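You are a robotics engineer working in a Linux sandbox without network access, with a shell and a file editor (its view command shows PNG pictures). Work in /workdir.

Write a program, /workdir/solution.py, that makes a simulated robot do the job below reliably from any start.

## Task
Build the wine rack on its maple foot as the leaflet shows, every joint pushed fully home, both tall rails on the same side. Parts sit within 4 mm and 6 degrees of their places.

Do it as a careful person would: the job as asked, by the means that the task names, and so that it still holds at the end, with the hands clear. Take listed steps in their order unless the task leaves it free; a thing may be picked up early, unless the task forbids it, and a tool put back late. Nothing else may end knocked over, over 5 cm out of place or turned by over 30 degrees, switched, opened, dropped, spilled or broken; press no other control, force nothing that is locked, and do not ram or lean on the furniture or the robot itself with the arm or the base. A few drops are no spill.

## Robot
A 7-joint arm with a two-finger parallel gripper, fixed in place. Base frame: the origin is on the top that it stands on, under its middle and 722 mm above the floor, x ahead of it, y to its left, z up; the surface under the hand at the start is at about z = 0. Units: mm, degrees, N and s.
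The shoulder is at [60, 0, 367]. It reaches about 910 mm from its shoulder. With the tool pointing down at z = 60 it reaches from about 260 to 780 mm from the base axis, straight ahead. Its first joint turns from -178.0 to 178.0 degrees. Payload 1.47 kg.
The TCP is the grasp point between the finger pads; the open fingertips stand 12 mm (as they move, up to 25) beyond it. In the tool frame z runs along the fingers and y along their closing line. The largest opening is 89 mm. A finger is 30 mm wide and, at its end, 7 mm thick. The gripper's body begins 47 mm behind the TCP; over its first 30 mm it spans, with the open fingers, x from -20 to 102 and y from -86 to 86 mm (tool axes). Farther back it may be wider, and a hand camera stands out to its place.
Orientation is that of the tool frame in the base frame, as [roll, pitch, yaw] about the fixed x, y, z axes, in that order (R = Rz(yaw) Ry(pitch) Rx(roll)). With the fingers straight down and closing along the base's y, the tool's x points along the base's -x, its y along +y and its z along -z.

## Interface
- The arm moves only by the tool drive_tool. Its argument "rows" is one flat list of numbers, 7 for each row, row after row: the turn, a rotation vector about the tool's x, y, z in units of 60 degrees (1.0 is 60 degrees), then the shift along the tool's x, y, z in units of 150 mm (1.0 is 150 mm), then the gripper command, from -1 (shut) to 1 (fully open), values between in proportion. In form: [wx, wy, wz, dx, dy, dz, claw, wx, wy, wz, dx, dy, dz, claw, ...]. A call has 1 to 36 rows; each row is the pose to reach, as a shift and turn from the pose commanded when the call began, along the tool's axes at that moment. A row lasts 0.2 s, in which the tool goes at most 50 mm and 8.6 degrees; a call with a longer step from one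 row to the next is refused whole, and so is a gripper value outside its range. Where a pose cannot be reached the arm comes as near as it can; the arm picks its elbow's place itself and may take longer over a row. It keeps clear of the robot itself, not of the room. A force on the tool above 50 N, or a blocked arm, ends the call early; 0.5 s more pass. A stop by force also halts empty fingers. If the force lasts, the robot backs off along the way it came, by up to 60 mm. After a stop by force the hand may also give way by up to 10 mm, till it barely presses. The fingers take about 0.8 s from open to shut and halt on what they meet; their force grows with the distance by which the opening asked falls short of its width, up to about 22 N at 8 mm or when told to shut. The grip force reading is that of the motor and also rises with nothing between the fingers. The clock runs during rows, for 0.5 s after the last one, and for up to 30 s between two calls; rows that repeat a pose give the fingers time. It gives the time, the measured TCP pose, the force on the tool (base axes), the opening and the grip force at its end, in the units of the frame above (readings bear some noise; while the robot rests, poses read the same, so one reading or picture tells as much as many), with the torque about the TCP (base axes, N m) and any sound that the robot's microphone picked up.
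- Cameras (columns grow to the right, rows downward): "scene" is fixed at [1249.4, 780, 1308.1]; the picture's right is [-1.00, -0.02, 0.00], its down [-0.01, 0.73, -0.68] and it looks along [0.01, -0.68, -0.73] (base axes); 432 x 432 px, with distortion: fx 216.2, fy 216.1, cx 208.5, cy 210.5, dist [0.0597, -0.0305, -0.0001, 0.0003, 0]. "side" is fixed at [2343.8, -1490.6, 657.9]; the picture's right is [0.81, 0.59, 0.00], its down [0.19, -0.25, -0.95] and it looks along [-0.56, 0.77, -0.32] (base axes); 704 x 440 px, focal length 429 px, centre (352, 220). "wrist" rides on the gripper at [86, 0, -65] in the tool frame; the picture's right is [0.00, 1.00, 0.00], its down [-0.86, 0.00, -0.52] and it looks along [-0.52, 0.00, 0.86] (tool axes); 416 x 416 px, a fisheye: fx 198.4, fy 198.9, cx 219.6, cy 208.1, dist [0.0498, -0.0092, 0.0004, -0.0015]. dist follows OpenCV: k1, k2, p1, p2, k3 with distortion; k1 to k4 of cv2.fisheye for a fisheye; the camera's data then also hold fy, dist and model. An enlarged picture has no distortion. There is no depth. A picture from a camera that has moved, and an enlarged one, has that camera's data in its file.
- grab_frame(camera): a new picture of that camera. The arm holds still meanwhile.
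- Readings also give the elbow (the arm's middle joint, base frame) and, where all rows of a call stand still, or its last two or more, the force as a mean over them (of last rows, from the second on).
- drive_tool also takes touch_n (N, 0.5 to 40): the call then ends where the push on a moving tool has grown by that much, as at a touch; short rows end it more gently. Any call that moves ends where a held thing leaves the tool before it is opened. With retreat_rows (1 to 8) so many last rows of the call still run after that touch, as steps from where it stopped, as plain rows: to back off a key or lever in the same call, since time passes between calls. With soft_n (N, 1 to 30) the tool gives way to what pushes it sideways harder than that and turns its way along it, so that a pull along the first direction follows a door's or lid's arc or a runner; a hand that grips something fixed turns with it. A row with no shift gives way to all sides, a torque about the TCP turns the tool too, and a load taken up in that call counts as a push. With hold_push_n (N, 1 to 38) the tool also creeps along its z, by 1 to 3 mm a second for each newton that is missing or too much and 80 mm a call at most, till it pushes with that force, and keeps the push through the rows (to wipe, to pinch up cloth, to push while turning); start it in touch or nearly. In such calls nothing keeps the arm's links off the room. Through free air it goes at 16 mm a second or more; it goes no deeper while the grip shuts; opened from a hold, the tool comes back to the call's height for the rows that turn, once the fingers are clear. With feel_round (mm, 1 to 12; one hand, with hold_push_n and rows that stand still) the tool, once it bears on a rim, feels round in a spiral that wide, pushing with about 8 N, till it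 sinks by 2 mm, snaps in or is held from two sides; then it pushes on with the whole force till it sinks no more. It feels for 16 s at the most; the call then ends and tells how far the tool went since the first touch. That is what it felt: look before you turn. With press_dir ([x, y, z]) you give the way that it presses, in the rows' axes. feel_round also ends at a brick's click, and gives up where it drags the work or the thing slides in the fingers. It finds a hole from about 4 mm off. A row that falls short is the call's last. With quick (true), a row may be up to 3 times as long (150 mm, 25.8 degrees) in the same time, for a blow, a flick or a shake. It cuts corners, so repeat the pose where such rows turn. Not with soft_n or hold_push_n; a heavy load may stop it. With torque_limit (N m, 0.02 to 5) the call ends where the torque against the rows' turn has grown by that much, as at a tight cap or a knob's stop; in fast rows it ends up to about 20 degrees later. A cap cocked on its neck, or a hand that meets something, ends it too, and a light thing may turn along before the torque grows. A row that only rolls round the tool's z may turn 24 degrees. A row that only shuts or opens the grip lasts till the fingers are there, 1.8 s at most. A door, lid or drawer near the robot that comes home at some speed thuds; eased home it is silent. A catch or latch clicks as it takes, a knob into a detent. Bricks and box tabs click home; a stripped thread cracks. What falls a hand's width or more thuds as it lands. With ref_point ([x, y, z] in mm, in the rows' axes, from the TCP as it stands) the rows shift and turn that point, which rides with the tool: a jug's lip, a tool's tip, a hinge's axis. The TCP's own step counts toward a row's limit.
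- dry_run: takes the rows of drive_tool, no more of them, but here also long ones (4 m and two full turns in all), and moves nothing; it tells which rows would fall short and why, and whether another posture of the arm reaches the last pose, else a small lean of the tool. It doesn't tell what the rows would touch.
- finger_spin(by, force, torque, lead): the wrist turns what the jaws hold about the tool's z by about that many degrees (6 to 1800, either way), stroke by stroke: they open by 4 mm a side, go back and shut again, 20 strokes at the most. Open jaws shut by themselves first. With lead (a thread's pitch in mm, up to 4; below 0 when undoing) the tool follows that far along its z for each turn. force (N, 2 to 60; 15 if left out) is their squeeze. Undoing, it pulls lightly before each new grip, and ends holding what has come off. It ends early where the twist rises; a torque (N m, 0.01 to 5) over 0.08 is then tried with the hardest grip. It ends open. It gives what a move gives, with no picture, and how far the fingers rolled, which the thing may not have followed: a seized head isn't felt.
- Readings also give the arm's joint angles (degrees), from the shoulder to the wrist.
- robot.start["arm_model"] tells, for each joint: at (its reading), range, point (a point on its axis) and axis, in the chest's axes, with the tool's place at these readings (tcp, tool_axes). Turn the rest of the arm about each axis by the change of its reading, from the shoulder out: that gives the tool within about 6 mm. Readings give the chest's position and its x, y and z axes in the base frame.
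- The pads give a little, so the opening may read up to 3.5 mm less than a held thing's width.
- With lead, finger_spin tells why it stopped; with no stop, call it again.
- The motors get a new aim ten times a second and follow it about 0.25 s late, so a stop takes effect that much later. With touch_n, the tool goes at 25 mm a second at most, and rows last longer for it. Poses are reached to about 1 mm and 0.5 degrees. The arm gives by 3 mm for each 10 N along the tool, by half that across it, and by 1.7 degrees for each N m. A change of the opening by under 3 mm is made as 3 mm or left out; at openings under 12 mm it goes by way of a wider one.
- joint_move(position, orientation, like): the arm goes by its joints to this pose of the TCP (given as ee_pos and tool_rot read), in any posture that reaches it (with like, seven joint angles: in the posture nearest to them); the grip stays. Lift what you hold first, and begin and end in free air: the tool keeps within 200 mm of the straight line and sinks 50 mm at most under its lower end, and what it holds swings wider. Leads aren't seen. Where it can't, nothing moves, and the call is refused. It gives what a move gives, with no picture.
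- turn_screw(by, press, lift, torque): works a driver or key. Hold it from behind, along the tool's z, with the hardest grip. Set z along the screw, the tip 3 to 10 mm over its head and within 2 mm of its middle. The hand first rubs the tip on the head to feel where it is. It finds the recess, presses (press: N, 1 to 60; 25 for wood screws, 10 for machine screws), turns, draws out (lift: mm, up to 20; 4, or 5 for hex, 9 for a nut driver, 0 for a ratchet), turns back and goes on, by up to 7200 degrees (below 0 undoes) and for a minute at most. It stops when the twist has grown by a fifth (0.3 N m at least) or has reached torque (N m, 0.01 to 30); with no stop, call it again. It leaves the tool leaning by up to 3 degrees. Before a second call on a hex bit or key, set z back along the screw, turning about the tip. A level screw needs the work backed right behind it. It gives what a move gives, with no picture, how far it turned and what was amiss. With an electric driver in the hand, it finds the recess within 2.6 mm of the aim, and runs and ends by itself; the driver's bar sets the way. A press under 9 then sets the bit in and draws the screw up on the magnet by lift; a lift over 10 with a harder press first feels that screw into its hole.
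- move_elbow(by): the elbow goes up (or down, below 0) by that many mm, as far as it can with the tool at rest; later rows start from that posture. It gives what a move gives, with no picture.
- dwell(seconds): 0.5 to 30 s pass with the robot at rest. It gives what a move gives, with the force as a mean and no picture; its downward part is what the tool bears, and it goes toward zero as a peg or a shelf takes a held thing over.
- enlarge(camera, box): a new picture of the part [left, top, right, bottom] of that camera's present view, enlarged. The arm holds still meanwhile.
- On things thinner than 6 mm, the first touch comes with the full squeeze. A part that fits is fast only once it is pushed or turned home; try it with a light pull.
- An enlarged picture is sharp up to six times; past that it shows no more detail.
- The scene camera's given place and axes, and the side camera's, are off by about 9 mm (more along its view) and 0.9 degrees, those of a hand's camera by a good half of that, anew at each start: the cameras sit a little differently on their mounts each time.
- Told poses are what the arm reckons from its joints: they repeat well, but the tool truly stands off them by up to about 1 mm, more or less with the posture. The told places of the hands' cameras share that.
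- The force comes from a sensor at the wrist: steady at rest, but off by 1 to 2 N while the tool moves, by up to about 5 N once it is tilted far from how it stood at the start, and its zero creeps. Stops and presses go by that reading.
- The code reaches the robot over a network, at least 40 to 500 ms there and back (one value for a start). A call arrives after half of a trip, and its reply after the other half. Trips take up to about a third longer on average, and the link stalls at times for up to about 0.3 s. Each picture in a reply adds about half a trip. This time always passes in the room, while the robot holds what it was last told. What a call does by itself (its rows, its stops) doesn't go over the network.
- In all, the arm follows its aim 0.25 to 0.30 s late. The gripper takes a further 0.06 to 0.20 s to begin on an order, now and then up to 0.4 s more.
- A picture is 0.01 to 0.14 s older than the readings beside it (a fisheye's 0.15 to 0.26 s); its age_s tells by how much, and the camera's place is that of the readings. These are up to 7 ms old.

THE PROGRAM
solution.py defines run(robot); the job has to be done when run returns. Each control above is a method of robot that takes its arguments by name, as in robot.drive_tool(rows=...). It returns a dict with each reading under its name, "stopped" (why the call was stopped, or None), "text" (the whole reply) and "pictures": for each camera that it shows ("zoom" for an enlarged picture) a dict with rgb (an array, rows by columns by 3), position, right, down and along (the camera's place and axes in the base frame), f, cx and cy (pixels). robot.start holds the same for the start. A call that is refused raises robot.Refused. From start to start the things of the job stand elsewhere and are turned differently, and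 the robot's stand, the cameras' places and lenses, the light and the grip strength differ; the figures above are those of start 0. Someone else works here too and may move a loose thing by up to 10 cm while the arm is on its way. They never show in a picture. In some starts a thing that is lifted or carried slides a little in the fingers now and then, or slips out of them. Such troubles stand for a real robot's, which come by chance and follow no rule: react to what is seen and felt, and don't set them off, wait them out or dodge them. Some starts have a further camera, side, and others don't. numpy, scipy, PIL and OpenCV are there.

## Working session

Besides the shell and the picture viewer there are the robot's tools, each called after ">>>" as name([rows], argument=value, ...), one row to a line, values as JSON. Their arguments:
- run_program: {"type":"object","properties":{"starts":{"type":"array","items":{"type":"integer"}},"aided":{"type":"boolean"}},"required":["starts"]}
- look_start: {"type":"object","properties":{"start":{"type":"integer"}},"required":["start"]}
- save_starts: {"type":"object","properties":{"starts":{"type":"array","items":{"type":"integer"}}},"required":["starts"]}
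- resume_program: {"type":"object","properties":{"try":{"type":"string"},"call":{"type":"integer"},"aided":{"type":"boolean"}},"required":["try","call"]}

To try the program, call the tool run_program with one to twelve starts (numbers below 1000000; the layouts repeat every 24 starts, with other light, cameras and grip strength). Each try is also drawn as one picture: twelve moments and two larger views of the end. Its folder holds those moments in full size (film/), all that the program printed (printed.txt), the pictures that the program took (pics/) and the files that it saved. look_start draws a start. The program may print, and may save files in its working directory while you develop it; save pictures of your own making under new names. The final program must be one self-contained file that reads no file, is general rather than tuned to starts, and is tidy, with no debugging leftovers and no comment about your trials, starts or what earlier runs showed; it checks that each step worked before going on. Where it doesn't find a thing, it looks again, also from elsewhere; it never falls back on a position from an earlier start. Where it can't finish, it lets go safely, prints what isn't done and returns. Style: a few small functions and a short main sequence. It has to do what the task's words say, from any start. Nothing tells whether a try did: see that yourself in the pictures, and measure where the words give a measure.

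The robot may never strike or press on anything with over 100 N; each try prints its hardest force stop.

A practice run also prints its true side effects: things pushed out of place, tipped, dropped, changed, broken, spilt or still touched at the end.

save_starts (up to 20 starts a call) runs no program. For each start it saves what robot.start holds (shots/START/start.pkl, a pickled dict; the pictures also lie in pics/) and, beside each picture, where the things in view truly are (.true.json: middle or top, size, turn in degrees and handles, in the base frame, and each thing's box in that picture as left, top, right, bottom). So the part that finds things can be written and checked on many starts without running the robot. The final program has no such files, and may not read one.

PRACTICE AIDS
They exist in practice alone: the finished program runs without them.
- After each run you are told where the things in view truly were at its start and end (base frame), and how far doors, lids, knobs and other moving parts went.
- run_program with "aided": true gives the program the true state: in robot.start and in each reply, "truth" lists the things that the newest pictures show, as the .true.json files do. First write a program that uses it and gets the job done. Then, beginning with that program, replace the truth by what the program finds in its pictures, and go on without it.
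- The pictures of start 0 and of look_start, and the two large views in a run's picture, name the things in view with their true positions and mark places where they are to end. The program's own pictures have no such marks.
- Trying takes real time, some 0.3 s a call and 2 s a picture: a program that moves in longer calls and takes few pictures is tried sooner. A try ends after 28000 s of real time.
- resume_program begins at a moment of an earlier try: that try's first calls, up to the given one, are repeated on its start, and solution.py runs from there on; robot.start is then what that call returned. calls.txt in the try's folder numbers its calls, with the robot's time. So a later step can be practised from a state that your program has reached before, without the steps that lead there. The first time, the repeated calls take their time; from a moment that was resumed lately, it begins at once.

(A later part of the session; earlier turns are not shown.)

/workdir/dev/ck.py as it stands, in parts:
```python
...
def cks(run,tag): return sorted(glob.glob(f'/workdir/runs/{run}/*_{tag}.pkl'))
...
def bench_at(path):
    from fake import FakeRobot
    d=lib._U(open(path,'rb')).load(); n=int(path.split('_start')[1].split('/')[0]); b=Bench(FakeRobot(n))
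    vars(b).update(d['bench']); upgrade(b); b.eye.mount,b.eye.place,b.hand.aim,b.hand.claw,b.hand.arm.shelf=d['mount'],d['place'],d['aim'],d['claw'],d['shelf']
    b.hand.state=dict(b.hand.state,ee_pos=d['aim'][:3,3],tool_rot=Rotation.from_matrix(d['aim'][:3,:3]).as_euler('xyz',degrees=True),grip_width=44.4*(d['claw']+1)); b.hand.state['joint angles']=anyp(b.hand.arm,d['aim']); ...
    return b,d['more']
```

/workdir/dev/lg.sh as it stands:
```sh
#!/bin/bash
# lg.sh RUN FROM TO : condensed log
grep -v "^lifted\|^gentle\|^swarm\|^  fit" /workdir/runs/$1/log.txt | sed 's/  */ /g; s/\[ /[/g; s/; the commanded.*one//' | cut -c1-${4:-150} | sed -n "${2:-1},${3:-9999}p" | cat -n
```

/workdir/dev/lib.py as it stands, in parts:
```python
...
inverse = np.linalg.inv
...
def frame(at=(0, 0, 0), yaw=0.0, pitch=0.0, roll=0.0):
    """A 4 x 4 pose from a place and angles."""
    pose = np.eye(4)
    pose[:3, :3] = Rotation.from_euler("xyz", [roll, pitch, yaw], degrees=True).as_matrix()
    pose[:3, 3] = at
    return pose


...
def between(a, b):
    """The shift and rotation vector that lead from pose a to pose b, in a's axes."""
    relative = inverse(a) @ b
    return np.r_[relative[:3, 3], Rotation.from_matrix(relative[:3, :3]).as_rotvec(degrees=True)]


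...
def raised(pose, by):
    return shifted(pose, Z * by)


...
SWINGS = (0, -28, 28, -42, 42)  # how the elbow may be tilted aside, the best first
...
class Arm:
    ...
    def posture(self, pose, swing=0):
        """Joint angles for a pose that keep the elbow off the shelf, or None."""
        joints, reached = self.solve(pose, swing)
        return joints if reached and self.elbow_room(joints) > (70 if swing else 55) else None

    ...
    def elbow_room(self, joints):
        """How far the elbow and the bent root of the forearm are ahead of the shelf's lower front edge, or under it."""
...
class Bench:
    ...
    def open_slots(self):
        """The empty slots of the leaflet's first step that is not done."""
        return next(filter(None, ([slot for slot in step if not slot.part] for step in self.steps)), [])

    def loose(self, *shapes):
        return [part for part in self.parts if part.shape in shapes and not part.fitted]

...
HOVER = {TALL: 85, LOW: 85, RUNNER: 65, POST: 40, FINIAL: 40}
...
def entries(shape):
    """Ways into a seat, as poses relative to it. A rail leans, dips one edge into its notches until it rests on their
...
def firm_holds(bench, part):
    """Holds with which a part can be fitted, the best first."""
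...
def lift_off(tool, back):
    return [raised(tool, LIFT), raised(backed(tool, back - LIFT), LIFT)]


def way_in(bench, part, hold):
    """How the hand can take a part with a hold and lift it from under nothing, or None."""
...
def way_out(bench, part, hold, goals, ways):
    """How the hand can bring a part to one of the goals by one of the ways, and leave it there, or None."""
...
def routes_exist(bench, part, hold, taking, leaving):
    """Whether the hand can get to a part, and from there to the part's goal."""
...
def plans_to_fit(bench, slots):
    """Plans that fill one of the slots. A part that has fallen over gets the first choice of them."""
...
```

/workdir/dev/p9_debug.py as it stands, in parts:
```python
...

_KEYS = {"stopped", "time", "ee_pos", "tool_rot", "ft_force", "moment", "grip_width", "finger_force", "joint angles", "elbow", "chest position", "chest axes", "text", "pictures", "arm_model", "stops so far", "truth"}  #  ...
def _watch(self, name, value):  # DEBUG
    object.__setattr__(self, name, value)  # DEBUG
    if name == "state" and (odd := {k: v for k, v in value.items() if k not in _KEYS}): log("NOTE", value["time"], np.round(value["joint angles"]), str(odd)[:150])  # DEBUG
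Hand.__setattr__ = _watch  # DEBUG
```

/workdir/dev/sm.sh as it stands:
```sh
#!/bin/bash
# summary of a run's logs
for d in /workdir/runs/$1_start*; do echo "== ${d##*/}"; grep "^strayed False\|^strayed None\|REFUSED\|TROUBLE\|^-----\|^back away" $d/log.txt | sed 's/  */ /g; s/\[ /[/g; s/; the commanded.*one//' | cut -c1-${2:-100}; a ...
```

>>> run_program(starts=[3068,3078,3079,3080,3082,3083,3085,3086,3088,3089,3094,3096])

```text
start 3068: the program ran to its end; ended at 998 s after 638 calls; force stops 0; side effects: none; picture: runs/095_start3068/film.png
truly, at the start (base frame, mm): tall notched rail middle [375.0, -585.0, 45.0], turned 180.0 degrees; low scalloped rail middle [375.0, -641.0, 35.0], turned 180.0 degrees; notched maple runner middle [375.0, -200.0, 25.0], turned 90.0 degrees; tall notched rail middle [375.0, -697.0, 45.0], turned 180.0 degrees; low scalloped rail middle [375.0, -753.0, 35.0], turned 180.0 degrees; notched maple runner middle [430.0, -82.0, 25.0], turned -80.0 degrees; turned walnut post middle [480.0, -22.0, 89.0], turned 90.0 degrees; red finial middle [534.0, -148.0, 27.0], turned 120.0 degrees; turned walnut post middle [410.0, -22.0, 89.0], turned 90.0 degrees; red finial middle [356.0, 24.0, 15.0], turned 0.0 degrees; turned walnut post middle [340.0, -22.0, 89.0], turned 90.0 degrees; red finial middle [532.0, -218.0, 27.0], turned -154.0 degrees; turned walnut post middle [270.0, -22.0, 89.0], turned 90.0 degrees; red finial middle [183.0, -11.0, 12.0], turned -64.0 degrees; wine rack leaflet middle [25.0, -350.0, 133.0], turned 77.0 degrees; maple rack foot middle [345.0, -390.0, 25.0], turned 90.0 degrees
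truly, at the end (base frame, mm): tall notched rail middle [404.0, -388.0, 45.0], turned 90.0 degrees; low scalloped rail middle [284.0, -388.0, 35.0], turned 90.0 degrees; notched maple runner middle [345.0, -518.0, 146.0], turned 90.0 degrees; tall notched rail middle [404.0, -388.0, 166.0], turned -90.0 degrees; low scalloped rail middle [284.0, -388.0, 156.0], turned -90.0 degrees; notched maple runner middle [345.0, -258.0, 146.0], turned -90.0 degrees; turned walnut post middle [438.0, -518.0, 97.0], turned 38.0 degrees; red finial middle [438.0, -258.0, 174.0], turned 118.0 degrees; turned walnut post middle [437.0, -258.0, 97.0], turned 60.0 degrees; red finial middle [251.0, -519.0, 174.0], turned 121.0 degrees; turned walnut post middle [251.0, -518.0, 97.0], turned 25.0 degrees; red finial middle [438.0, -518.0, 174.0], turned -137.0 degrees; turned walnut post middle [251.0, -258.0, 97.0], turned 31.0 degrees; red finial middle [251.0, -258.0, 174.0], turned 76.0 degrees; maple rack foot middle [344.0, -388.0, 25.0], turned 90.0 degrees; wine rack parts board middle [375.0, -390.0, 15.0], turned 90.0 degrees
Trying again: a low rail is not in the fingers
The rack is built.

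start 3078: the program ran to its end; ended at 1156 s after 733 calls; force stops 0; side effects: none; picture: runs/095_start3078/film.png
truly, at the start (base frame, mm): tall notched rail middle [679.0, -148.0, 45.0], turned -135.0 degrees; low scalloped rail middle [718.0, -188.0, 35.0], turned -135.0 degrees; notched maple runner middle [406.0, 124.0, 25.0], turned 135.0 degrees; tall notched rail middle [758.0, -228.0, 45.0], turned -135.0 degrees; low scalloped rail middle [798.0, -267.0, 35.0], turned -135.0 degrees; notched maple runner middle [366.0, 164.0, 25.0], turned 135.0 degrees; turned walnut post middle [355.0, 324.0, 89.0], turned 135.0 degrees; red finial middle [439.0, 291.0, 27.0], turned 23.0 degrees; turned walnut post middle [305.0, 274.0, 89.0], turned 135.0 degrees; red finial middle [601.0, 86.0, 27.0], turned 148.0 degrees; turned walnut post middle [256.0, 225.0, 89.0], turned 135.0 degrees; red finial middle [246.0, 130.0, 27.0], turned -134.0 degrees; turned walnut post middle [206.0, 175.0, 89.0], turned 135.0 degrees; red finial middle [521.0, 168.0, 27.0], turned -113.0 degrees; wine rack parts board middle [541.0, -11.0, 15.0], turned 135.0 degrees; maple rack foot middle [520.0, -32.0, 25.0], turned 135.0 degrees
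truly, at the end (base frame, mm): tall notched rail middle [560.0, 11.0, 45.0], turned 135.0 degrees; low scalloped rail middle [475.0, -74.0, 35.0], turned 135.0 degrees; notched maple runner middle [609.0, -124.0, 146.0], turned 135.0 degrees; tall notched rail middle [560.0, 11.0, 166.0], turned -45.0 degrees; low scalloped rail middle [475.0, -74.0, 156.0], turned -45.0 degrees; notched maple runner middle [426.0, 61.0, 146.0], turned 135.0 degrees; turned walnut post middle [675.0, -59.0, 97.0], turned 91.0 degrees; red finial middle [543.0, -190.0, 174.0], turned -178.0 degrees; turned walnut post middle [492.0, 126.0, 97.0], turned 104.0 degrees; red finial middle [675.0, -58.0, 174.0], turned -60.0 degrees; turned walnut post middle [543.0, -189.0, 97.0], turned 77.0 degrees; red finial middle [360.0, -5.0, 174.0], turned 47.0 degrees; turned walnut post middle [360.0, -5.0, 97.0], turned 91.0 degrees; red finial middle [492.0, 126.0, 174.0], turned -82.0 degrees; maple rack foot middle [517.0, -32.0, 25.0], turned 135.0 degrees; wine rack parts board middle [541.0, -11.0, 15.0], turned 135.0 degrees
Trying again: a low rail is not in the fingers
Trying again: a low rail does not sit in the fingers as it should
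Trying again: a finial is not in the fingers
Trying again: the arm was stopped on its way: the held thing left the tool; the commanded pose is now the measured one
The rack is built.

start 3079: the program ran to its end; ended at 892 s after 542 calls; force stops 0; side effects: none; picture: runs/095_start3079/film.png
truly, at the start (base frame, mm): tall notched rail middle [679.0, -148.0, 45.0], turned -135.0 degrees; low scalloped rail middle [718.0, -188.0, 35.0], turned -135.0 degrees; notched maple runner middle [406.0, 124.0, 25.0], turned 135.0 degrees; tall notched rail middle [758.0, -228.0, 45.0], turned -135.0 degrees; low scalloped rail middle [798.0, -267.0, 35.0], turned -135.0 degrees; notched maple runner middle [366.0, 164.0, 25.0], turned 135.0 degrees; turned walnut post middle [355.0, 324.0, 89.0], turned 135.0 degrees; red finial middle [541.0, 154.0, 27.0], turned -122.0 degrees; turned walnut post middle [305.0, 274.0, 89.0], turned 135.0 degrees; red finial middle [305.0, -20.0, 15.0], turned 134.0 degrees; turned walnut post middle [256.0, 225.0, 89.0], turned 135.0 degrees; red finial middle [385.0, 292.0, 27.0], turned -176.0 degrees; turned walnut post middle [206.0, 175.0, 89.0], turned 135.0 degrees; red finial middle [255.0, 58.0, 27.0], turned -164.0 degrees; wine rack leaflet middle [278.0, -240.0, 133.0], turned 133.0 degrees; maple rack foot middle [520.0, -32.0, 25.0], turned 135.0 degrees
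truly, at the end (base frame, mm): tall notched rail middle [560.0, 11.0, 45.0], turned 135.0 degrees; low scalloped rail middle [475.0, -73.0, 35.0], turned 135.0 degrees; notched maple runner middle [610.0, -123.0, 146.0], turned 135.0 degrees; tall notched rail middle [560.0, 11.0, 166.0], turned -45.0 degrees; low scalloped rail middle [475.0, -73.0, 156.0], turned -45.0 degrees; notched maple runner middle [426.0, 61.0, 146.0], turned 135.0 degrees; turned walnut post middle [675.0, -57.0, 97.0], turned 91.0 degrees; red finial middle [676.0, -57.0, 174.0], turned -93.0 degrees; turned walnut post middle [492.0, 127.0, 97.0], turned 105.0 degrees; red finial middle [492.0, 127.0, 174.0], turned -167.0 degrees; turned walnut post middle [544.0, -189.0, 97.0], turned 77.0 degrees; red finial middle [544.0, -188.0, 174.0], turned -117.0 degrees; turned walnut post middle [360.0, -5.0, 97.0], turned 90.0 degrees; red finial middle [360.0, -4.0, 174.0], turned -46.0 degrees; maple rack foot middle [517.0, -31.0, 25.0], turned 135.0 degrees; wine rack parts board middle [541.0, -10.0, 15.0], turned 135.0 degrees
The rack is built.

start 3080: the program ran to its end; ended at 1056 s after 561 calls; force stops 0; side effects: none; picture: runs/095_start3080/film.png
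truly, at the start (base frame, mm): tall notched rail middle [375.0, -585.0, 45.0], turned 180.0 degrees; low scalloped rail middle [372.0, -670.0, 35.0], turned 0.0 degrees; notched maple runner middle [375.0, -200.0, 25.0], turned 90.0 degrees; tall notched rail middle [375.0, -697.0, 45.0], turned 180.0 degrees; low scalloped rail middle [375.0, -753.0, 35.0], turned 180.0 degrees; notched maple runner middle [446.0, -95.0, 25.0], turned -85.0 degrees; turned walnut post middle [480.0, -22.0, 89.0], turned 90.0 degrees; red finial middle [261.0, -97.0, 27.0], turned 147.0 degrees; turned walnut post middle [410.0, -22.0, 89.0], turned 90.0 degrees; red finial middle [515.0, -259.0, 27.0], turned -152.0 degrees; turned walnut post middle [340.0, -22.0, 89.0], turned 90.0 degrees; red finial middle [379.0, 43.0, 12.0], turned -28.0 degrees; turned walnut post middle [270.0, -22.0, 89.0], turned 90.0 degrees; red finial middle [203.0, -99.0, 15.0], turned 104.0 degrees; maple rack foot middle [345.0, -390.0, 25.0], turned 90.0 degrees; wine rack parts board middle [375.0, -390.0, 15.0], turned 90.0 degrees
truly, at the end (base frame, mm): tall notched rail middle [405.0, -389.0, 45.0], turned 90.0 degrees; low scalloped rail middle [285.0, -389.0, 35.0], turned -90.0 degrees; notched maple runner middle [345.0, -519.0, 146.0], turned 90.0 degrees; tall notched rail middle [405.0, -389.0, 166.0], turned 90.0 degrees; low scalloped rail middle [286.0, -389.0, 156.0], turned -90.0 degrees; notched maple runner middle [346.0, -259.0, 146.0], turned -90.0 degrees; turned walnut post middle [438.0, -520.0, 97.0], turned 32.0 degrees; red finial middle [439.0, -259.0, 174.0], turned 161.0 degrees; turned walnut post middle [439.0, -259.0, 97.0], turned 60.0 degrees; red finial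 middle [438.0, -520.0, 174.0], turned -136.0 degrees; turned walnut post middle [252.0, -519.0, 97.0], turned 13.0 degrees; red finial middle [253.0, -259.0, 174.0], turned -14.0 degrees; turned walnut post middle [253.0, -259.0, 97.0], turned 32.0 degrees; red finial middle [253.0, -519.0, 174.0], turned 77.0 degrees; maple rack foot middle [345.0, -389.0, 25.0], turned 90.0 degrees; wine rack parts board middle [375.0, -390.0, 15.0], turned 90.0 degrees
The rack is built.

start 3082: the program ran to its end; ended at 818 s after 538 calls; force stops 0; side effects: none; picture: runs/095_start3082/film.png
truly, at the start (base frame, mm): tall notched rail middle [375.0, -585.0, 45.0], turned 180.0 degrees; low scalloped rail middle [375.0, -641.0, 35.0], turned 180.0 degrees; notched maple runner middle [301.0, -203.0, 25.0], turned 96.0 degrees; tall notched rail middle [375.0, -697.0, 45.0], turned 180.0 degrees; low scalloped rail middle [375.0, -753.0, 35.0], turned 180.0 degrees; notched maple runner middle [375.0, -143.0, 25.0], turned 90.0 degrees; turned walnut post middle [480.0, -22.0, 89.0], turned 90.0 degrees; red finial middle [531.0, -108.0, 27.0], turned -36.0 degrees; turned walnut post middle [410.0, -22.0, 89.0], turned 90.0 degrees; red finial middle [517.0, -229.0, 27.0], turned -102.0 degrees; turned walnut post middle [340.0, -22.0, 89.0], turned 90.0 degrees; red finial middle [552.0, -322.0, 12.0], turned -75.0 degrees; turned walnut post middle [270.0, -22.0, 89.0], turned 90.0 degrees; red finial middle [486.0, -75.0, 27.0], turned 100.0 degrees; maple rack foot middle [345.0, -390.0, 25.0], turned 90.0 degrees; wine rack parts board middle [375.0, -390.0, 15.0], turned 90.0 degrees
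truly, at the end (base frame, mm): tall notched rail middle [404.0, -389.0, 45.0], turned 90.0 degrees; low scalloped rail middle [284.0, -389.0, 35.0], turned 90.0 degrees; notched maple runner middle [344.0, -259.0, 146.0], turned 90.0 degrees; tall notched rail middle [404.0, -389.0, 166.0], turned -90.0 degrees; low scalloped rail middle [284.0, -389.0, 156.0], turned -90.0 degrees; notched maple runner middle [344.0, -519.0, 146.0], turned 90.0 degrees; turned walnut post middle [437.0, -519.0, 97.0], turned 31.0 degrees; red finial middle [251.0, -519.0, 174.0], turned -35.0 degrees; turned walnut post middle [437.0, -259.0, 97.0], turned 59.0 degrees; red finial middle [437.0, -259.0, 174.0], turned -88.0 degrees; turned walnut post middle [251.0, -519.0, 97.0], turned 13.0 degrees; red finial middle [437.0, -519.0, 174.0], turned 60.0 degrees; turned walnut post middle [251.0, -259.0, 97.0], turned 32.0 degrees; red finial middle [251.0, -259.0, 174.0], turned -51.0 degrees; maple rack foot middle [344.0, -389.0, 25.0], turned 90.0 degrees; wine rack parts board middle [375.0, -390.0, 15.0], turned 90.0 degrees
The rack is built.

start 3083: the program ran to its end; ended at 837 s after 534 calls; force stops 0; side effects: none; picture: runs/095_start3083/film.png
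truly, at the start (base frame, mm): tall notched rail middle [679.0, -148.0, 45.0], turned -135.0 degrees; low scalloped rail middle [718.0, -188.0, 35.0], turned -135.0 degrees; notched maple runner middle [406.0, 124.0, 25.0], turned 135.0 degrees; tall notched rail middle [758.0, -228.0, 45.0], turned -135.0 degrees; low scalloped rail middle [798.0, -267.0, 35.0], turned -135.0 degrees; notched maple runner middle [366.0, 164.0, 25.0], turned 135.0 degrees; turned walnut post middle [355.0, 324.0, 89.0], turned 135.0 degrees; red finial middle [559.0, 134.0, 27.0], turned 135.0 degrees; turned walnut post middle [305.0, 274.0, 89.0], turned 135.0 degrees; red finial middle [407.0, 340.0, 27.0], turned 78.0 degrees; turned walnut post middle [256.0, 225.0, 89.0], turned 135.0 degrees; red finial middle [535.0, 214.0, 27.0], turned 37.0 degrees; turned walnut post middle [206.0, 175.0, 89.0], turned 135.0 degrees; red finial middle [224.0, 83.0, 27.0], turned 100.0 degrees; wine rack leaflet middle [371.0, -342.0, 133.0], turned 120.0 degrees; maple rack foot middle [520.0, -32.0, 25.0], turned 135.0 degrees
truly, at the end (base frame, mm): tall notched rail middle [561.0, 12.0, 45.0], turned 135.0 degrees; low scalloped rail middle [476.0, -73.0, 35.0], turned 135.0 degrees; notched maple runner middle [611.0, -122.0, 146.0], turned 135.0 degrees; tall notched rail middle [561.0, 12.0, 166.0], turned -45.0 degrees; low scalloped rail middle [477.0, -73.0, 156.0], turned -45.0 degrees; notched maple runner middle [427.0, 61.0, 146.0], turned 135.0 degrees; turned walnut post middle [677.0, -56.0, 97.0], turned 90.0 degrees; red finial middle [677.0, -56.0, 174.0], turned 120.0 degrees; turned walnut post middle [492.0, 127.0, 97.0], turned 105.0 degrees; red finial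 middle [545.0, -188.0, 174.0], turned 62.0 degrees; turned walnut post middle [546.0, -188.0, 97.0], turned 78.0 degrees; red finial middle [492.0, 127.0, 174.0], turned 39.0 degrees; turned walnut post middle [361.0, -5.0, 97.0], turned 90.0 degrees; red finial middle [361.0, -5.0, 174.0], turned -173.0 degrees; maple rack foot middle [518.0, -31.0, 25.0], turned 135.0 degrees; wine rack parts board middle [541.0, -11.0, 15.0], turned 135.0 degrees
The rack is built.

start 3085: the program ran to its end; ended at 1002 s after 613 calls; force stops 0; side effects: none; picture: runs/095_start3085/film.png
truly, at the start (base frame, mm): tall notched rail middle [375.0, -585.0, 45.0], turned 180.0 degrees; low scalloped rail middle [375.0, -641.0, 35.0], turned 180.0 degrees; notched maple runner middle [375.0, -200.0, 25.0], turned 90.0 degrees; tall notched rail middle [375.0, -697.0, 45.0], turned 180.0 degrees; low scalloped rail middle [389.0, -767.0, 37.0], turned -9.0 degrees; notched maple runner middle [375.0, -143.0, 25.0], turned 90.0 degrees; turned walnut post middle [480.0, -22.0, 89.0], turned 90.0 degrees; red finial middle [295.0, -100.0, 27.0], turned 92.0 degrees; turned walnut post middle [410.0, -22.0, 89.0], turned 90.0 degrees; red finial middle [383.0, -65.0, 27.0], turned -59.0 degrees; turned walnut post middle [340.0, -22.0, 89.0], turned 90.0 degrees; red finial middle [185.0, 20.0, 12.0], turned -91.0 degrees; turned walnut post middle [270.0, -22.0, 89.0], turned 90.0 degrees; red finial middle [492.0, -252.0, 27.0], turned 5.0 degrees; wine rack leaflet middle [55.0, -446.0, 133.0], turned 97.0 degrees; maple rack foot middle [345.0, -390.0, 25.0], turned 90.0 degrees
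truly, at the end (base frame, mm): tall notched rail middle [404.0, -386.0, 45.0], turned 90.0 degrees; low scalloped rail middle [284.0, -385.0, 35.0], turned 90.0 degrees; notched maple runner middle [344.0, -516.0, 146.0], turned 90.0 degrees; tall notched rail middle [404.0, -386.0, 166.0], turned -90.0 degrees; low scalloped rail middle [284.0, -386.0, 156.0], turned 90.0 degrees; notched maple runner middle [345.0, -256.0, 146.0], turned 90.0 degrees; turned walnut post middle [436.0, -516.0, 97.0], turned 31.0 degrees; red finial middle [251.0, -516.0, 174.0], turned 91.0 degrees; turned walnut post middle [438.0, -256.0, 97.0], turned 59.0 degrees; red finial middle [438.0, -256.0, 174.0], turned 2.0 degrees; turned walnut post middle [251.0, -515.0, 97.0], turned 32.0 degrees; red finial middle [252.0, -255.0, 174.0], turned 119.0 degrees; turned walnut post middle [252.0, -255.0, 97.0], turned 31.0 degrees; red finial middle [437.0, -516.0, 174.0], turned 5.0 degrees; maple rack foot middle [344.0, -385.0, 25.0], turned 90.0 degrees; wine rack parts board middle [373.0, -387.0, 15.0], turned 90.0 degrees
The rack is built.

start 3086: the program ran to its end; ended at 1079 s after 567 calls; force stops 0; side effects: none; picture: runs/095_start3086/film.png
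truly, at the start (base frame, mm): tall notched rail middle [375.0, -585.0, 45.0], turned 180.0 degrees; low scalloped rail middle [375.0, -641.0, 35.0], turned 180.0 degrees; notched maple runner middle [375.0, -200.0, 25.0], turned 90.0 degrees; tall notched rail middle [375.0, -697.0, 45.0], turned 180.0 degrees; low scalloped rail middle [375.0, -753.0, 35.0], turned 180.0 degrees; notched maple runner middle [375.0, -143.0, 25.0], turned 90.0 degrees; turned walnut post middle [480.0, -22.0, 89.0], turned 90.0 degrees; red finial middle [549.0, -238.0, 15.0], turned -154.0 degrees; turned walnut post middle [410.0, -22.0, 89.0], turned 90.0 degrees; red finial middle [549.0, -352.0, 15.0], turned -15.0 degrees; turned walnut post middle [340.0, -22.0, 89.0], turned 90.0 degrees; red finial middle [508.0, -284.0, 27.0], turned -108.0 degrees; turned walnut post middle [270.0, -22.0, 89.0], turned 90.0 degrees; red finial middle [201.0, -234.0, 15.0], turned -66.0 degrees
truly, at the end (base frame, mm): tall notched rail middle [404.0, -389.0, 45.0], turned 90.0 degrees; low scalloped rail middle [283.0, -389.0, 35.0], turned 90.0 degrees; notched maple runner middle [343.0, -519.0, 146.0], turned 90.0 degrees; tall notched rail middle [403.0, -389.0, 166.0], turned -90.0 degrees; low scalloped rail middle [283.0, -389.0, 156.0], turned -90.0 degrees; notched maple runner middle [344.0, -259.0, 146.0], turned 90.0 degrees; turned walnut post middle [436.0, -519.0, 97.0], turned 32.0 degrees; red finial middle [437.0, -259.0, 174.0], turned -157.0 degrees; turned walnut post middle [437.0, -259.0, 97.0], turned 60.0 degrees; red finial middle [251.0, -258.0, 174.0], turned -38.0 degrees; turned walnut post middle [250.0, -519.0, 97.0], turned 13.0 degrees; red finial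 middle [436.0, -519.0, 174.0], turned -90.0 degrees; turned walnut post middle [251.0, -258.0, 97.0], turned 45.0 degrees; red finial middle [251.0, -519.0, 174.0], turned -126.0 degrees; maple rack foot middle [343.0, -389.0, 25.0], turned 90.0 degrees; wine rack parts board middle [375.0, -390.0, 15.0], turned 90.0 degrees
The rack is built.

start 3088: the program ran to its end; ended at 1254 s after 707 calls; force stops 0; side effects: none; picture: runs/095_start3088/film.png
truly, at the start (base frame, mm): tall notched rail middle [375.0, -585.0, 45.0], turned 180.0 degrees; low scalloped rail middle [375.0, -641.0, 35.0], turned 180.0 degrees; notched maple runner middle [375.0, -200.0, 25.0], turned 90.0 degrees; tall notched rail middle [375.0, -697.0, 45.0], turned 180.0 degrees; low scalloped rail middle [375.0, -753.0, 35.0], turned 180.0 degrees; notched maple runner middle [375.0, -143.0, 25.0], turned 90.0 degrees; turned walnut post middle [480.0, -22.0, 89.0], turned 90.0 degrees; red finial middle [514.0, -117.0, 27.0], turned -68.0 degrees; turned walnut post middle [410.0, -22.0, 89.0], turned 90.0 degrees; red finial middle [190.0, -194.0, 12.0], turned -106.0 degrees; turned walnut post middle [340.0, -22.0, 89.0], turned 90.0 degrees; turned walnut post middle [270.0, -22.0, 89.0], turned 90.0 degrees; red finial middle [423.0, -76.0, 27.0], turned -153.0 degrees; wine rack leaflet middle [14.0, -378.0, 133.0], turned 77.0 degrees; maple rack foot middle [345.0, -390.0, 25.0], turned 90.0 degrees; wine rack parts board middle [375.0, -390.0, 15.0], turned 90.0 degrees
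truly, at the end (base frame, mm): tall notched rail middle [403.0, -389.0, 45.0], turned 90.0 degrees; low scalloped rail middle [283.0, -389.0, 35.0], turned 90.0 degrees; notched maple runner middle [344.0, -519.0, 146.0], turned 90.0 degrees; tall notched rail middle [403.0, -389.0, 166.0], turned -90.0 degrees; low scalloped rail middle [283.0, -389.0, 156.0], turned -90.0 degrees; notched maple runner middle [344.0, -259.0, 146.0], turned -90.0 degrees; turned walnut post middle [437.0, -518.0, 97.0], turned 31.0 degrees; red finial middle [437.0, -259.0, 174.0], turned -69.0 degrees; turned walnut post middle [436.0, -259.0, 97.0], turned 61.0 degrees; red finial middle [437.0, -518.0, 174.0], turned -117.0 degrees; turned walnut post middle [251.0, -519.0, 97.0], turned 14.0 degrees; red finial middle [251.0, -519.0, 174.0], turned 9.0 degrees; turned walnut post middle [251.0, -259.0, 97.0], turned 45.0 degrees; red finial middle [251.0, -258.0, 174.0], turned 9.0 degrees; maple rack foot middle [343.0, -388.0, 25.0], turned 90.0 degrees; wine rack parts board middle [375.0, -390.0, 15.0], turned 90.0 degrees
Trying again: a finial has turned in the fingers
Trying again: a finial has turned in the fingers
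The rack is built.

start 3089: the program ran to its end; ended at 836 s after 552 calls; force stops 0; side effects: none; picture: runs/095_start3089/film.png
truly, at the start (base frame, mm): tall notched rail middle [375.0, -585.0, 45.0], turned 180.0 degrees; low scalloped rail middle [375.0, -641.0, 35.0], turned 180.0 degrees; notched maple runner middle [375.0, -200.0, 25.0], turned 90.0 degrees; tall notched rail middle [375.0, -697.0, 45.0], turned 180.0 degrees; low scalloped rail middle [375.0, -753.0, 35.0], turned 180.0 degrees; notched maple runner middle [375.0, -143.0, 25.0], turned 90.0 degrees; turned walnut post middle [480.0, -22.0, 89.0], turned 90.0 degrees; red finial middle [513.0, -205.0, 27.0], turned 108.0 degrees; turned walnut post middle [410.0, -22.0, 89.0], turned 90.0 degrees; red finial middle [502.0, -405.0, 27.0], turned 131.0 degrees; turned walnut post middle [340.0, -22.0, 89.0], turned 90.0 degrees; red finial middle [427.0, 34.0, 12.0], turned 169.0 degrees; turned walnut post middle [270.0, -22.0, 89.0], turned 90.0 degrees; red finial middle [237.0, -115.0, 27.0], turned 72.0 degrees; wine rack leaflet middle [16.0, -405.0, 133.0], turned 79.0 degrees; maple rack foot middle [345.0, -390.0, 25.0], turned 90.0 degrees
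truly, at the end (base frame, mm): tall notched rail middle [404.0, -388.0, 45.0], turned 90.0 degrees; low scalloped rail middle [284.0, -388.0, 35.0], turned 90.0 degrees; notched maple runner middle [344.0, -518.0, 146.0], turned 90.0 degrees; tall notched rail middle [404.0, -388.0, 166.0], turned -90.0 degrees; low scalloped rail middle [284.0, -388.0, 156.0], turned -90.0 degrees; notched maple runner middle [344.0, -258.0, 146.0], turned 90.0 degrees; turned walnut post middle [437.0, -518.0, 97.0], turned 31.0 degrees; red finial middle [251.0, -518.0, 174.0], turned 124.0 degrees; turned walnut post middle [437.0, -259.0, 97.0], turned 59.0 degrees; red finial middle [438.0, -258.0, 174.0], turned 161.0 degrees; turned walnut post middle [251.0, -518.0, 97.0], turned 14.0 degrees; red finial middle [437.0, -518.0, 174.0], turned 29.0 degrees; turned walnut post middle [251.0, -258.0, 97.0], turned 45.0 degrees; red finial middle [252.0, -258.0, 174.0], turned 77.0 degrees; maple rack foot middle [344.0, -388.0, 25.0], turned 90.0 degrees; wine rack parts board middle [375.0, -390.0, 15.0], turned 90.0 degrees
The rack is built.

start 3094: the program ran to its end; ended at 1021 s after 616 calls; force stops 0; side effects: none; picture: runs/095_start3094/film.png
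truly, at the start (base frame, mm): tall notched rail middle [375.0, -585.0, 45.0], turned 180.0 degrees; low scalloped rail middle [375.0, -641.0, 35.0], turned 180.0 degrees; notched maple runner middle [375.0, -200.0, 25.0], turned 90.0 degrees; tall notched rail middle [375.0, -697.0, 45.0], turned 180.0 degrees; low scalloped rail middle [375.0, -753.0, 35.0], turned 180.0 degrees; notched maple runner middle [375.0, -143.0, 25.0], turned 90.0 degrees; turned walnut post middle [480.0, -22.0, 89.0], turned 90.0 degrees; red finial middle [216.0, -102.0, 27.0], turned 173.0 degrees; turned walnut post middle [410.0, -22.0, 89.0], turned 90.0 degrees; red finial middle [126.0, -198.0, 12.0], turned 105.0 degrees; turned walnut post middle [340.0, -22.0, 89.0], turned 90.0 degrees; red finial middle [506.0, -245.0, 27.0], turned 87.0 degrees; turned walnut post middle [270.0, -22.0, 89.0], turned 90.0 degrees; red finial middle [421.0, -82.0, 27.0], turned -22.0 degrees; wine rack leaflet middle [82.0, -488.0, 133.0], turned 86.0 degrees; maple rack foot middle [345.0, -390.0, 25.0], turned 90.0 degrees
truly, at the end (base frame, mm): tall notched rail middle [405.0, -389.0, 45.0], turned 90.0 degrees; low scalloped rail middle [285.0, -389.0, 35.0], turned 90.0 degrees; notched maple runner middle [345.0, -518.0, 146.0], turned 90.0 degrees; tall notched rail middle [405.0, -388.0, 166.0], turned -90.0 degrees; low scalloped rail middle [285.0, -389.0, 156.0], turned -90.0 degrees; notched maple runner middle [345.0, -258.0, 146.0], turned 90.0 degrees; turned walnut post middle [438.0, -518.0, 97.0], turned 31.0 degrees; red finial middle [252.0, -258.0, 174.0], turned 85.0 degrees; turned walnut post middle [438.0, -258.0, 97.0], turned 59.0 degrees; red finial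 middle [438.0, -518.0, 174.0], turned -118.0 degrees; turned walnut post middle [252.0, -519.0, 97.0], turned 14.0 degrees; red finial middle [438.0, -258.0, 174.0], turned 112.0 degrees; turned walnut post middle [252.0, -258.0, 97.0], turned 31.0 degrees; red finial middle [253.0, -518.0, 174.0], turned -35.0 degrees; maple rack foot middle [345.0, -388.0, 25.0], turned 90.0 degrees; wine rack parts board middle [375.0, -390.0, 15.0], turned 90.0 degrees
The rack is built.

start 3096: the program ran to its end; ended at 912 s after 550 calls; force stops 0; side effects: none; picture: runs/095_start3096/film.png
truly, at the start (base frame, mm): tall notched rail middle [375.0, -585.0, 45.0], turned 180.0 degrees; low scalloped rail middle [375.0, -641.0, 35.0], turned 180.0 degrees; notched maple runner middle [346.0, -203.0, 25.0], turned -91.0 degrees; tall notched rail middle [375.0, -697.0, 45.0], turned 180.0 degrees; low scalloped rail middle [375.0, -753.0, 35.0], turned 180.0 degrees; notched maple runner middle [375.0, -143.0, 25.0], turned 90.0 degrees; turned walnut post middle [480.0, -22.0, 89.0], turned 90.0 degrees; red finial middle [249.0, -63.0, 27.0], turned 15.0 degrees; turned walnut post middle [410.0, -22.0, 89.0], turned 90.0 degrees; red finial middle [526.0, -158.0, 27.0], turned -174.0 degrees; turned walnut post middle [340.0, -22.0, 89.0], turned 90.0 degrees; red finial middle [455.0, -85.0, 27.0], turned 143.0 degrees; turned walnut post middle [270.0, -22.0, 89.0], turned 90.0 degrees; red finial middle [156.0, -116.0, 12.0], turned 25.0 degrees; maple rack foot middle [345.0, -390.0, 25.0], turned 90.0 degrees; wine rack parts board middle [375.0, -390.0, 15.0], turned 90.0 degrees
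truly, at the end (base frame, mm): tall notched rail middle [403.0, -389.0, 45.0], turned 90.0 degrees; low scalloped rail middle [283.0, -388.0, 35.0], turned 90.0 degrees; notched maple runner middle [343.0, -518.0, 146.0], turned -90.0 degrees; tall notched rail middle [404.0, -389.0, 166.0], turned 90.0 degrees; low scalloped rail middle [283.0, -388.0, 156.0], turned -90.0 degrees; notched maple runner middle [345.0, -259.0, 146.0], turned 90.0 degrees; turned walnut post middle [436.0, -519.0, 97.0], turned 31.0 degrees; red finial middle [250.0, -517.0, 174.0], turned -58.0 degrees; turned walnut post middle [437.0, -259.0, 97.0], turned 59.0 degrees; red finial middle [436.0, -519.0, 174.0], turned -175.0 degrees; turned walnut post middle [250.0, -518.0, 97.0], turned 13.0 degrees; red finial middle [438.0, -259.0, 174.0], turned 146.0 degrees; turned walnut post middle [251.0, -258.0, 97.0], turned 32.0 degrees; red finial middle [251.0, -259.0, 174.0], turned 153.0 degrees; maple rack foot middle [343.0, -388.0, 25.0], turned 90.0 degrees; wine rack parts board middle [375.0, -390.0, 15.0], turned 90.0 degrees
The rack is built.
```

```bash
cd /workdir/dev; grep -h NOTE ../runs/095_*/log.txt | sed 's/.*\] {/{/' | sed 's/[0-9.-]\+/N/g' | sort | uniq -c | sort -rn | head; ./sm.sh 095 130; ./lg.sh 095_start3078 95 175 150 | grep -v "seen\|NOTE\|leaflet"
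```

```text
   1389 {"joints allow a turn about the tool's z of": [N, N]}
   1044 {'mean force': [N, N, N], "joints allow a turn about the tool's z of": [N, N]}
    805 {'mean force': [N, N, N]}
    223 {"joints allow a turn about the tool's z of": [N, N], 'stopped in row N': "the force on the tool changed by as much as was asked; the command
     73 {"joints allow a turn about the tool's z of": [N, N], 'stopped in row N': "the force on the tool changed by as much as was asked; the commande
     50 {"joints allow a turn about the tool's z of": [N, N], 'stopped in row N': "the force on the tool changed by as much as was asked; the comman
      1 {"joints allow a turn about the tool's z of": [N, N], 'stopped in row N': 'the held thing left the tool; the commanded pose is now the measure
      1 {"joints allow a turn about the tool's z of": [N, N], 'stopped in row N': 'the held thing left the tool; the commanded pose is now the measur
== 095_start3068
----- tall rail [31. -307. 33.] True [-44.81 0. -73.33 0. 32. 0. ] 28 55 0 28 55 -28 462.1
strayed False [-9. 0. -21. 130. -0. 51. -30.] [-30. -0. -0. 130. -0. 51. -29.]
----- low rail [31. -362. 24.] True [-44.81 -5.03 -54.54 -16.07 31.78 -4.61] 32 55 0 32 55 0 574.3
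TROUBLE 626.2 [22. -279. 92.] a low rail is not in the fingers
----- finial [-162. 379. -2.] False [-19.54 -0.07 -14.39 -147.25 5.12 -93.9 ] 43 55 42 43 55 -28 878.1
== 095_start3078
----- low rail [30. -363. 24.] True [-134.81 0. -53.73 0. 32. 0. ] 28 55 0 28 55 0 500.7
TROUBLE 525.5 [-122. -363. 105.] a low rail is not in the fingers
----- low rail [13. -343. 16.] False [43.07 -23.29 -23.5 29.58 -110.4 -110.4 ] 63 55 0 63 55 0 567.4
TROUBLE 658.7 [-63. -42. 259.] a low rail does not sit in the fingers as it should
back away [0. 0. 1.]
TROUBLE 823.5 [140. 26. 81.] a finial is not in the fingers
TROUBLE 985.6 [59. 270. 80.] the arm was stopped on its way: the held thing left the tool
== 095_start3079
----- finial [-144. 160. 2.] True [-0.54 -0.31 -42.65 5.24 -19.54 29.69] 40 35 0 34 55 0 218.6
----- low rail [30. -363. 24.] True [-134.81 -0. -53.73 0. 32. 0. ] 28 55 0 28 55 0 582.0
== 095_start3080
strayed False [-18. 0. 20. 116. -0. 64. 136.] [2. 0. -1. 116. 0. 64. 136.]
----- tall rail [31. -307. 33.] True [-44.81 -0. -73.33 -0. 32. -0. ] 22 55 0 28 55 0 191.8
----- low rail [31. -362. 24.] True [-44.81 -5.03 -54.54 -16.07 31.78 -4.61] 32 55 0 32 55 0 671.0
----- finial [32. 433. -2.] False [-15.5 0. -15.03 2.29 89.86 2.29] 41 55 0 41 55 0 926.4
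== 095_start3082
----- tall rail [30. -307. 34.] True [-44.81 -0. -73.33 0. 32. 0. ] 28 55 0 28 55 -28 438.3
----- low rail [30. -363. 24.] True [-44.81 -5.03 -54.54 -16.07 31.78 -4.61] 32 55 0 32 55 0 557.0
== 095_start3083
----- low rail [31. -362. 24.] True [-134.81 0. -53.73 0. 32. 0. ] 28 55 0 28 55 0 534.9
finial down 12.16;== 095_start3085
----- tall rail [30. -307. 34.] True [-44.81 0. -73.33 -0. 32. -0. ] 28 55 0 28 55 -28 500.9
----- low rail [45. -377. 24.] True [134.81 1.54 -53.62 -49.19 -7.49 171.55] 28 55 0 28 35 0 622.4
----- finial [-157. 412. -1.] False [-19.72 -0.37 -12.87 -148.42 7.25 -85.83] 44 55 0 44 55 0 869.0
----- finial [-161. 411. -1.] False [-19.55 0.16 -14.49 138.54 13.83 88.75] 47 55 42 47 55 28 883.7
== 095_start3086
----- finial [-145. 156. 2.] True [-0.42 -0. -29.73 0. -10. -0. ] 28 35 0 40 55 0 260.6
----- tall rail [31. -307. 33.] True [-44.81 0. -73.33 0. 32. -0. ] 28 55 0 28 55 -28 614.6
----- low rail [32. -363. 24.] True [-44.81 -5.03 -54.54 -16.07 31.78 -4.61] 32 55 0 32 55 0 757.9
----- finial [206. 39. -2.] False [-17.73 0.09 -15.43 -130.78 11.12 -109.84] 45 55 0 45 55 0 1006.0
== 095_start3088
----- finial [-154. 196. -1.] False [-23.15 -0.1 -15.77 141.34 7.31 99.68] 44 55 0 38 55 0 230.0
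----- tall rail [30. -307. 33.] True [-44.81 0. -73.33 0. 32. -0. ] 28 55 0 28 55 -28 564.0
----- low rail [30. -362. 24.] True [-44.81 -5.03 -54.54 -16.07 31.78 -4.61] 32 55 0 32 55 0 699.6
TROUBLE 982.7 [-91. 133. 219.] a finial has turned in the fingers
TROUBLE 1110.5 [-91. 132. 219.] a finial has turned in the fingers
== 095_start3089
----- tall rail [31. -307. 33.] True [-44.81 -0. -73.33 0. 32. -0. ] 28 55 0 28 55 -28 449.9
----- low rail [31. -363. 24.] True [-44.81 -5.03 -54.54 -16.07 31.78 -4.61] 32 55 0 32 55 0 560.3
== 095_start3094
----- finial [-220. 192. -1.] False [-19.39 1.2 -20.17 -73. 18.26 -157.29] 40 55 -28 34 55 28 213.4
----- tall rail [30. -307. 33.] True [-44.81 0. -73.33 -0. 32. -0. ] 28 55 0 28 55 -28 551.9
----- low rail [30. -362. 24.] True [-44.81 -5.03 -54.54 -16.07 31.78 -4.61] 32 55 0 32 55 0 673.1
finial down 11.45;finial down 11.29;== 095_start3096
----- tall rail [30. -307. 33.] True [-44.81 0. -73.33 -0. 32. 0. ] 28 55 0 28 55 0 491.0
----- low rail [31. -363. 24.] True [-44.81 -5.03 -54.54 -16.07 31.78 -4.61] 32 55 0 32 55 0 581.3
----- finial [-190. 274. -1.] False [-19.72 -1.6 -16.51 -42.43 56.45 -24.52] 52 55 0 52 55 0 807.3
     1	inspect post [0.46 -0.29 0.11 -0.03 -0.08 -0. ] 0.94
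     5	gripped 9.9 28.2 [0. 0. 0.]
    10	in hand [0.08 0.16 -0.14 -0.1 -0.01 0. ] 0.93 [0.06 0.16 -0.3 -0.1 -0.07 0. ] 0.93 9.9
    11	support foot [-0.65 1.24 0.4 -0.04 -0.01 0. ] 0.98
    14	down 0.75 [0.34 -0.51 -0.75 -0.2 0.21 0. ] [0.8 -0.3 0.2] 9.9 stopped in row 17:
    17	pushed 0.85 [1.2 -0.6 -0.3]
    21	verify [-0.08 0.31 0.45 0.03 0.13 0. ] 0.93 [0.93 0.77 0.63 0.6 0.63]
    22	===== post [65. 368. 77.] True [-0. 0. -139.5 0. -0. -0. ] 26 35 0 26 55 0 237.5
    25	inspect post [0.3 -0.08 0.23 0.02 -0.11 -0. ] 0.94
    29	gripped 9.9 27.8 [-0.1 0.1 0.1]
    33	in hand [-0.15 0.21 -0.01 -0.18 0. -0. ] 0.94 [-5.71 0.29 -10.33 -0.22 3.38 0.01] 0.87 9.9
    34	support foot [-0.16 0.16 -0.23 -0.04 0.01 -0. ] 0.99
    37	down 0.62 [0.49 -0.14 -0.62 -0.18 0.3 -0. ] [0.2 0. 0.6] 9.9 stopped in row 17:
    40	pushed 0.22 [1.5 0.3 -0.3]
    44	verify [-0.37 0.01 0.92 -0.04 0.09 0. ] 0.92 [0.92 0.92 0.7 0.62 0.49]
    45	===== post [-6. 369. 77.] True [-0.56 0. -142.55 0. -15. -0. ] 26 35 0 26 55 0 277.2
    48	inspect post [1.03 -0.44 0.52 -0.1 -0.12 -0. ] 0.94
    52	gripped 9.9 27.7 [0.1 0.2 0. ]
    56	in hand [-0.83 0.58 0.33 -0.03 0.02 -0. ] 0.97 [-0.92 0.58 0.39 -0.02 0.12 -0. ] 0.97 9.9
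    57	support foot [0.48 0.03 -0.18 0.11 0.02 0.01] 0.98
    60	down 0.54 [0.35 0.54 -0.65 0.07 -0.12 -0.02] [0.5 -0.5 0.7] 9.9 stopped in row 16:
    63	pushed 0.34 [1.4 -0.9 0.1]
    67	verify [-0.11 -0.15 0.6 0.06 0.01 0. ] 0.94 [0.94 0.69 0.64 0.41 0.44]
    68	===== post [-76. 368. 77.] True [6.72 0. -142.93 -0. -45. 0. ] 26 55 0 26 55 0 314.3
    71	inspect post [0.87 -0.41 -0.04 -0.07 0.08 -0. ] 0.88
    75	gripped 9.9 27.6 [-0.3 0.2 -0.2]
    80	in hand [0.3 0.58 -0.09 -0.01 -0.03 0. ] 0.86 [1.06 0.58 0.03 -0.04 -0.82 0. ] 0.88 9.9
    81	support foot [0.09 -0.3 -0.34 -0.02 -0.01 0.01] 0.98
```

```bash
cd /workdir/dev; export OMP_NUM_THREADS=1 OPENBLAS_NUM_THREADS=1; sed -i 's/"stops so far", "truth"}/"stops so far", "truth", "mean force", "joints allow a turn about the tool'"'"'s z of"}/; s/if k not in _KEYS})/if k not in _KEYS and not k.startswith("stopped in row")})/' p9_debug.py; cat > t67.py <<'E'
from ck import *
f=[f for f in cks(sys.argv[1],'fit') if abs(float(f.split('/')[-1].split('_')[0])-float(sys.argv[2]))<1][0]
b,_=bench_at(f); arm=b.hand.arm
slots=[s for s in b.open_slots() if s.shape is b.open_slots()[0].shape]
for b.swings in (SWINGS[:1],SWINGS):
  for part,hold,taking,leaving in islice(plans_to_fit(b,slots),2):
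    print(part.shape.name,between(frame(roll=180), inverse(part.pose) @ taking.tool),taking[1:4],leaving[1:4])
part=b.loose(slots[0].shape)[0]; b.swings=SWINGS[:1]
for hold in islice(firm_holds(b,part),25):
    t=way_in(b,part,hold); l=t and way_out(b,part,hold,[slots[0].seat],entries(part.shape)); r=l and routes_exist(b,part,hold,t,l)
    if t:
        print(between(frame(roll=180),hold.grip),bool(t),bool(l),bool(r))
        if l and not r:
            for p in (lift_off(t.tool,t.back)[1],raised(l.tool,HOVER[part.shape])): j=arm.posture(p); print('   ',j.round(),arm.elbow_room(j))
E
python -W ignore t67.py 095_start3068 462.1
```

```text
tall rail [  0.56  -1.8  -58.    23.36   9.3  177.44] (28, 55, 0) (28, 55, 0)
tall rail [  0.56  -1.8  -66.    23.36   9.3  177.44] (28, 55, 0) (28, 55, 0)
tall rail [-45.73   0.   -59.27   0.    35.    -0.  ] (28, 55, 0) (28, 55, -28)
tall rail [ -3.73  -0.   -67.27   0.    35.    -0.  ] (28, 55, 28) (28, 55, -28)
[-45.73   0.   -59.27  -0.    35.    -0.  ] True False False
[-45.73   0.   -67.27  -0.    35.    -0.  ] True False False
[ -0.56   0.   -58.15   0.   -15.     0.  ] True True True
[ -0.56   0.   -66.15   0.   -15.     0.  ] True True True
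[  0.56   0.   -58.15   0.    15.    -0.  ] True True True
[ -3.73   0.   -59.27  -0.    35.    -0.  ] True True True
[-45.73   0.   -59.27  -0.    35.    -0.  ] True False False
```

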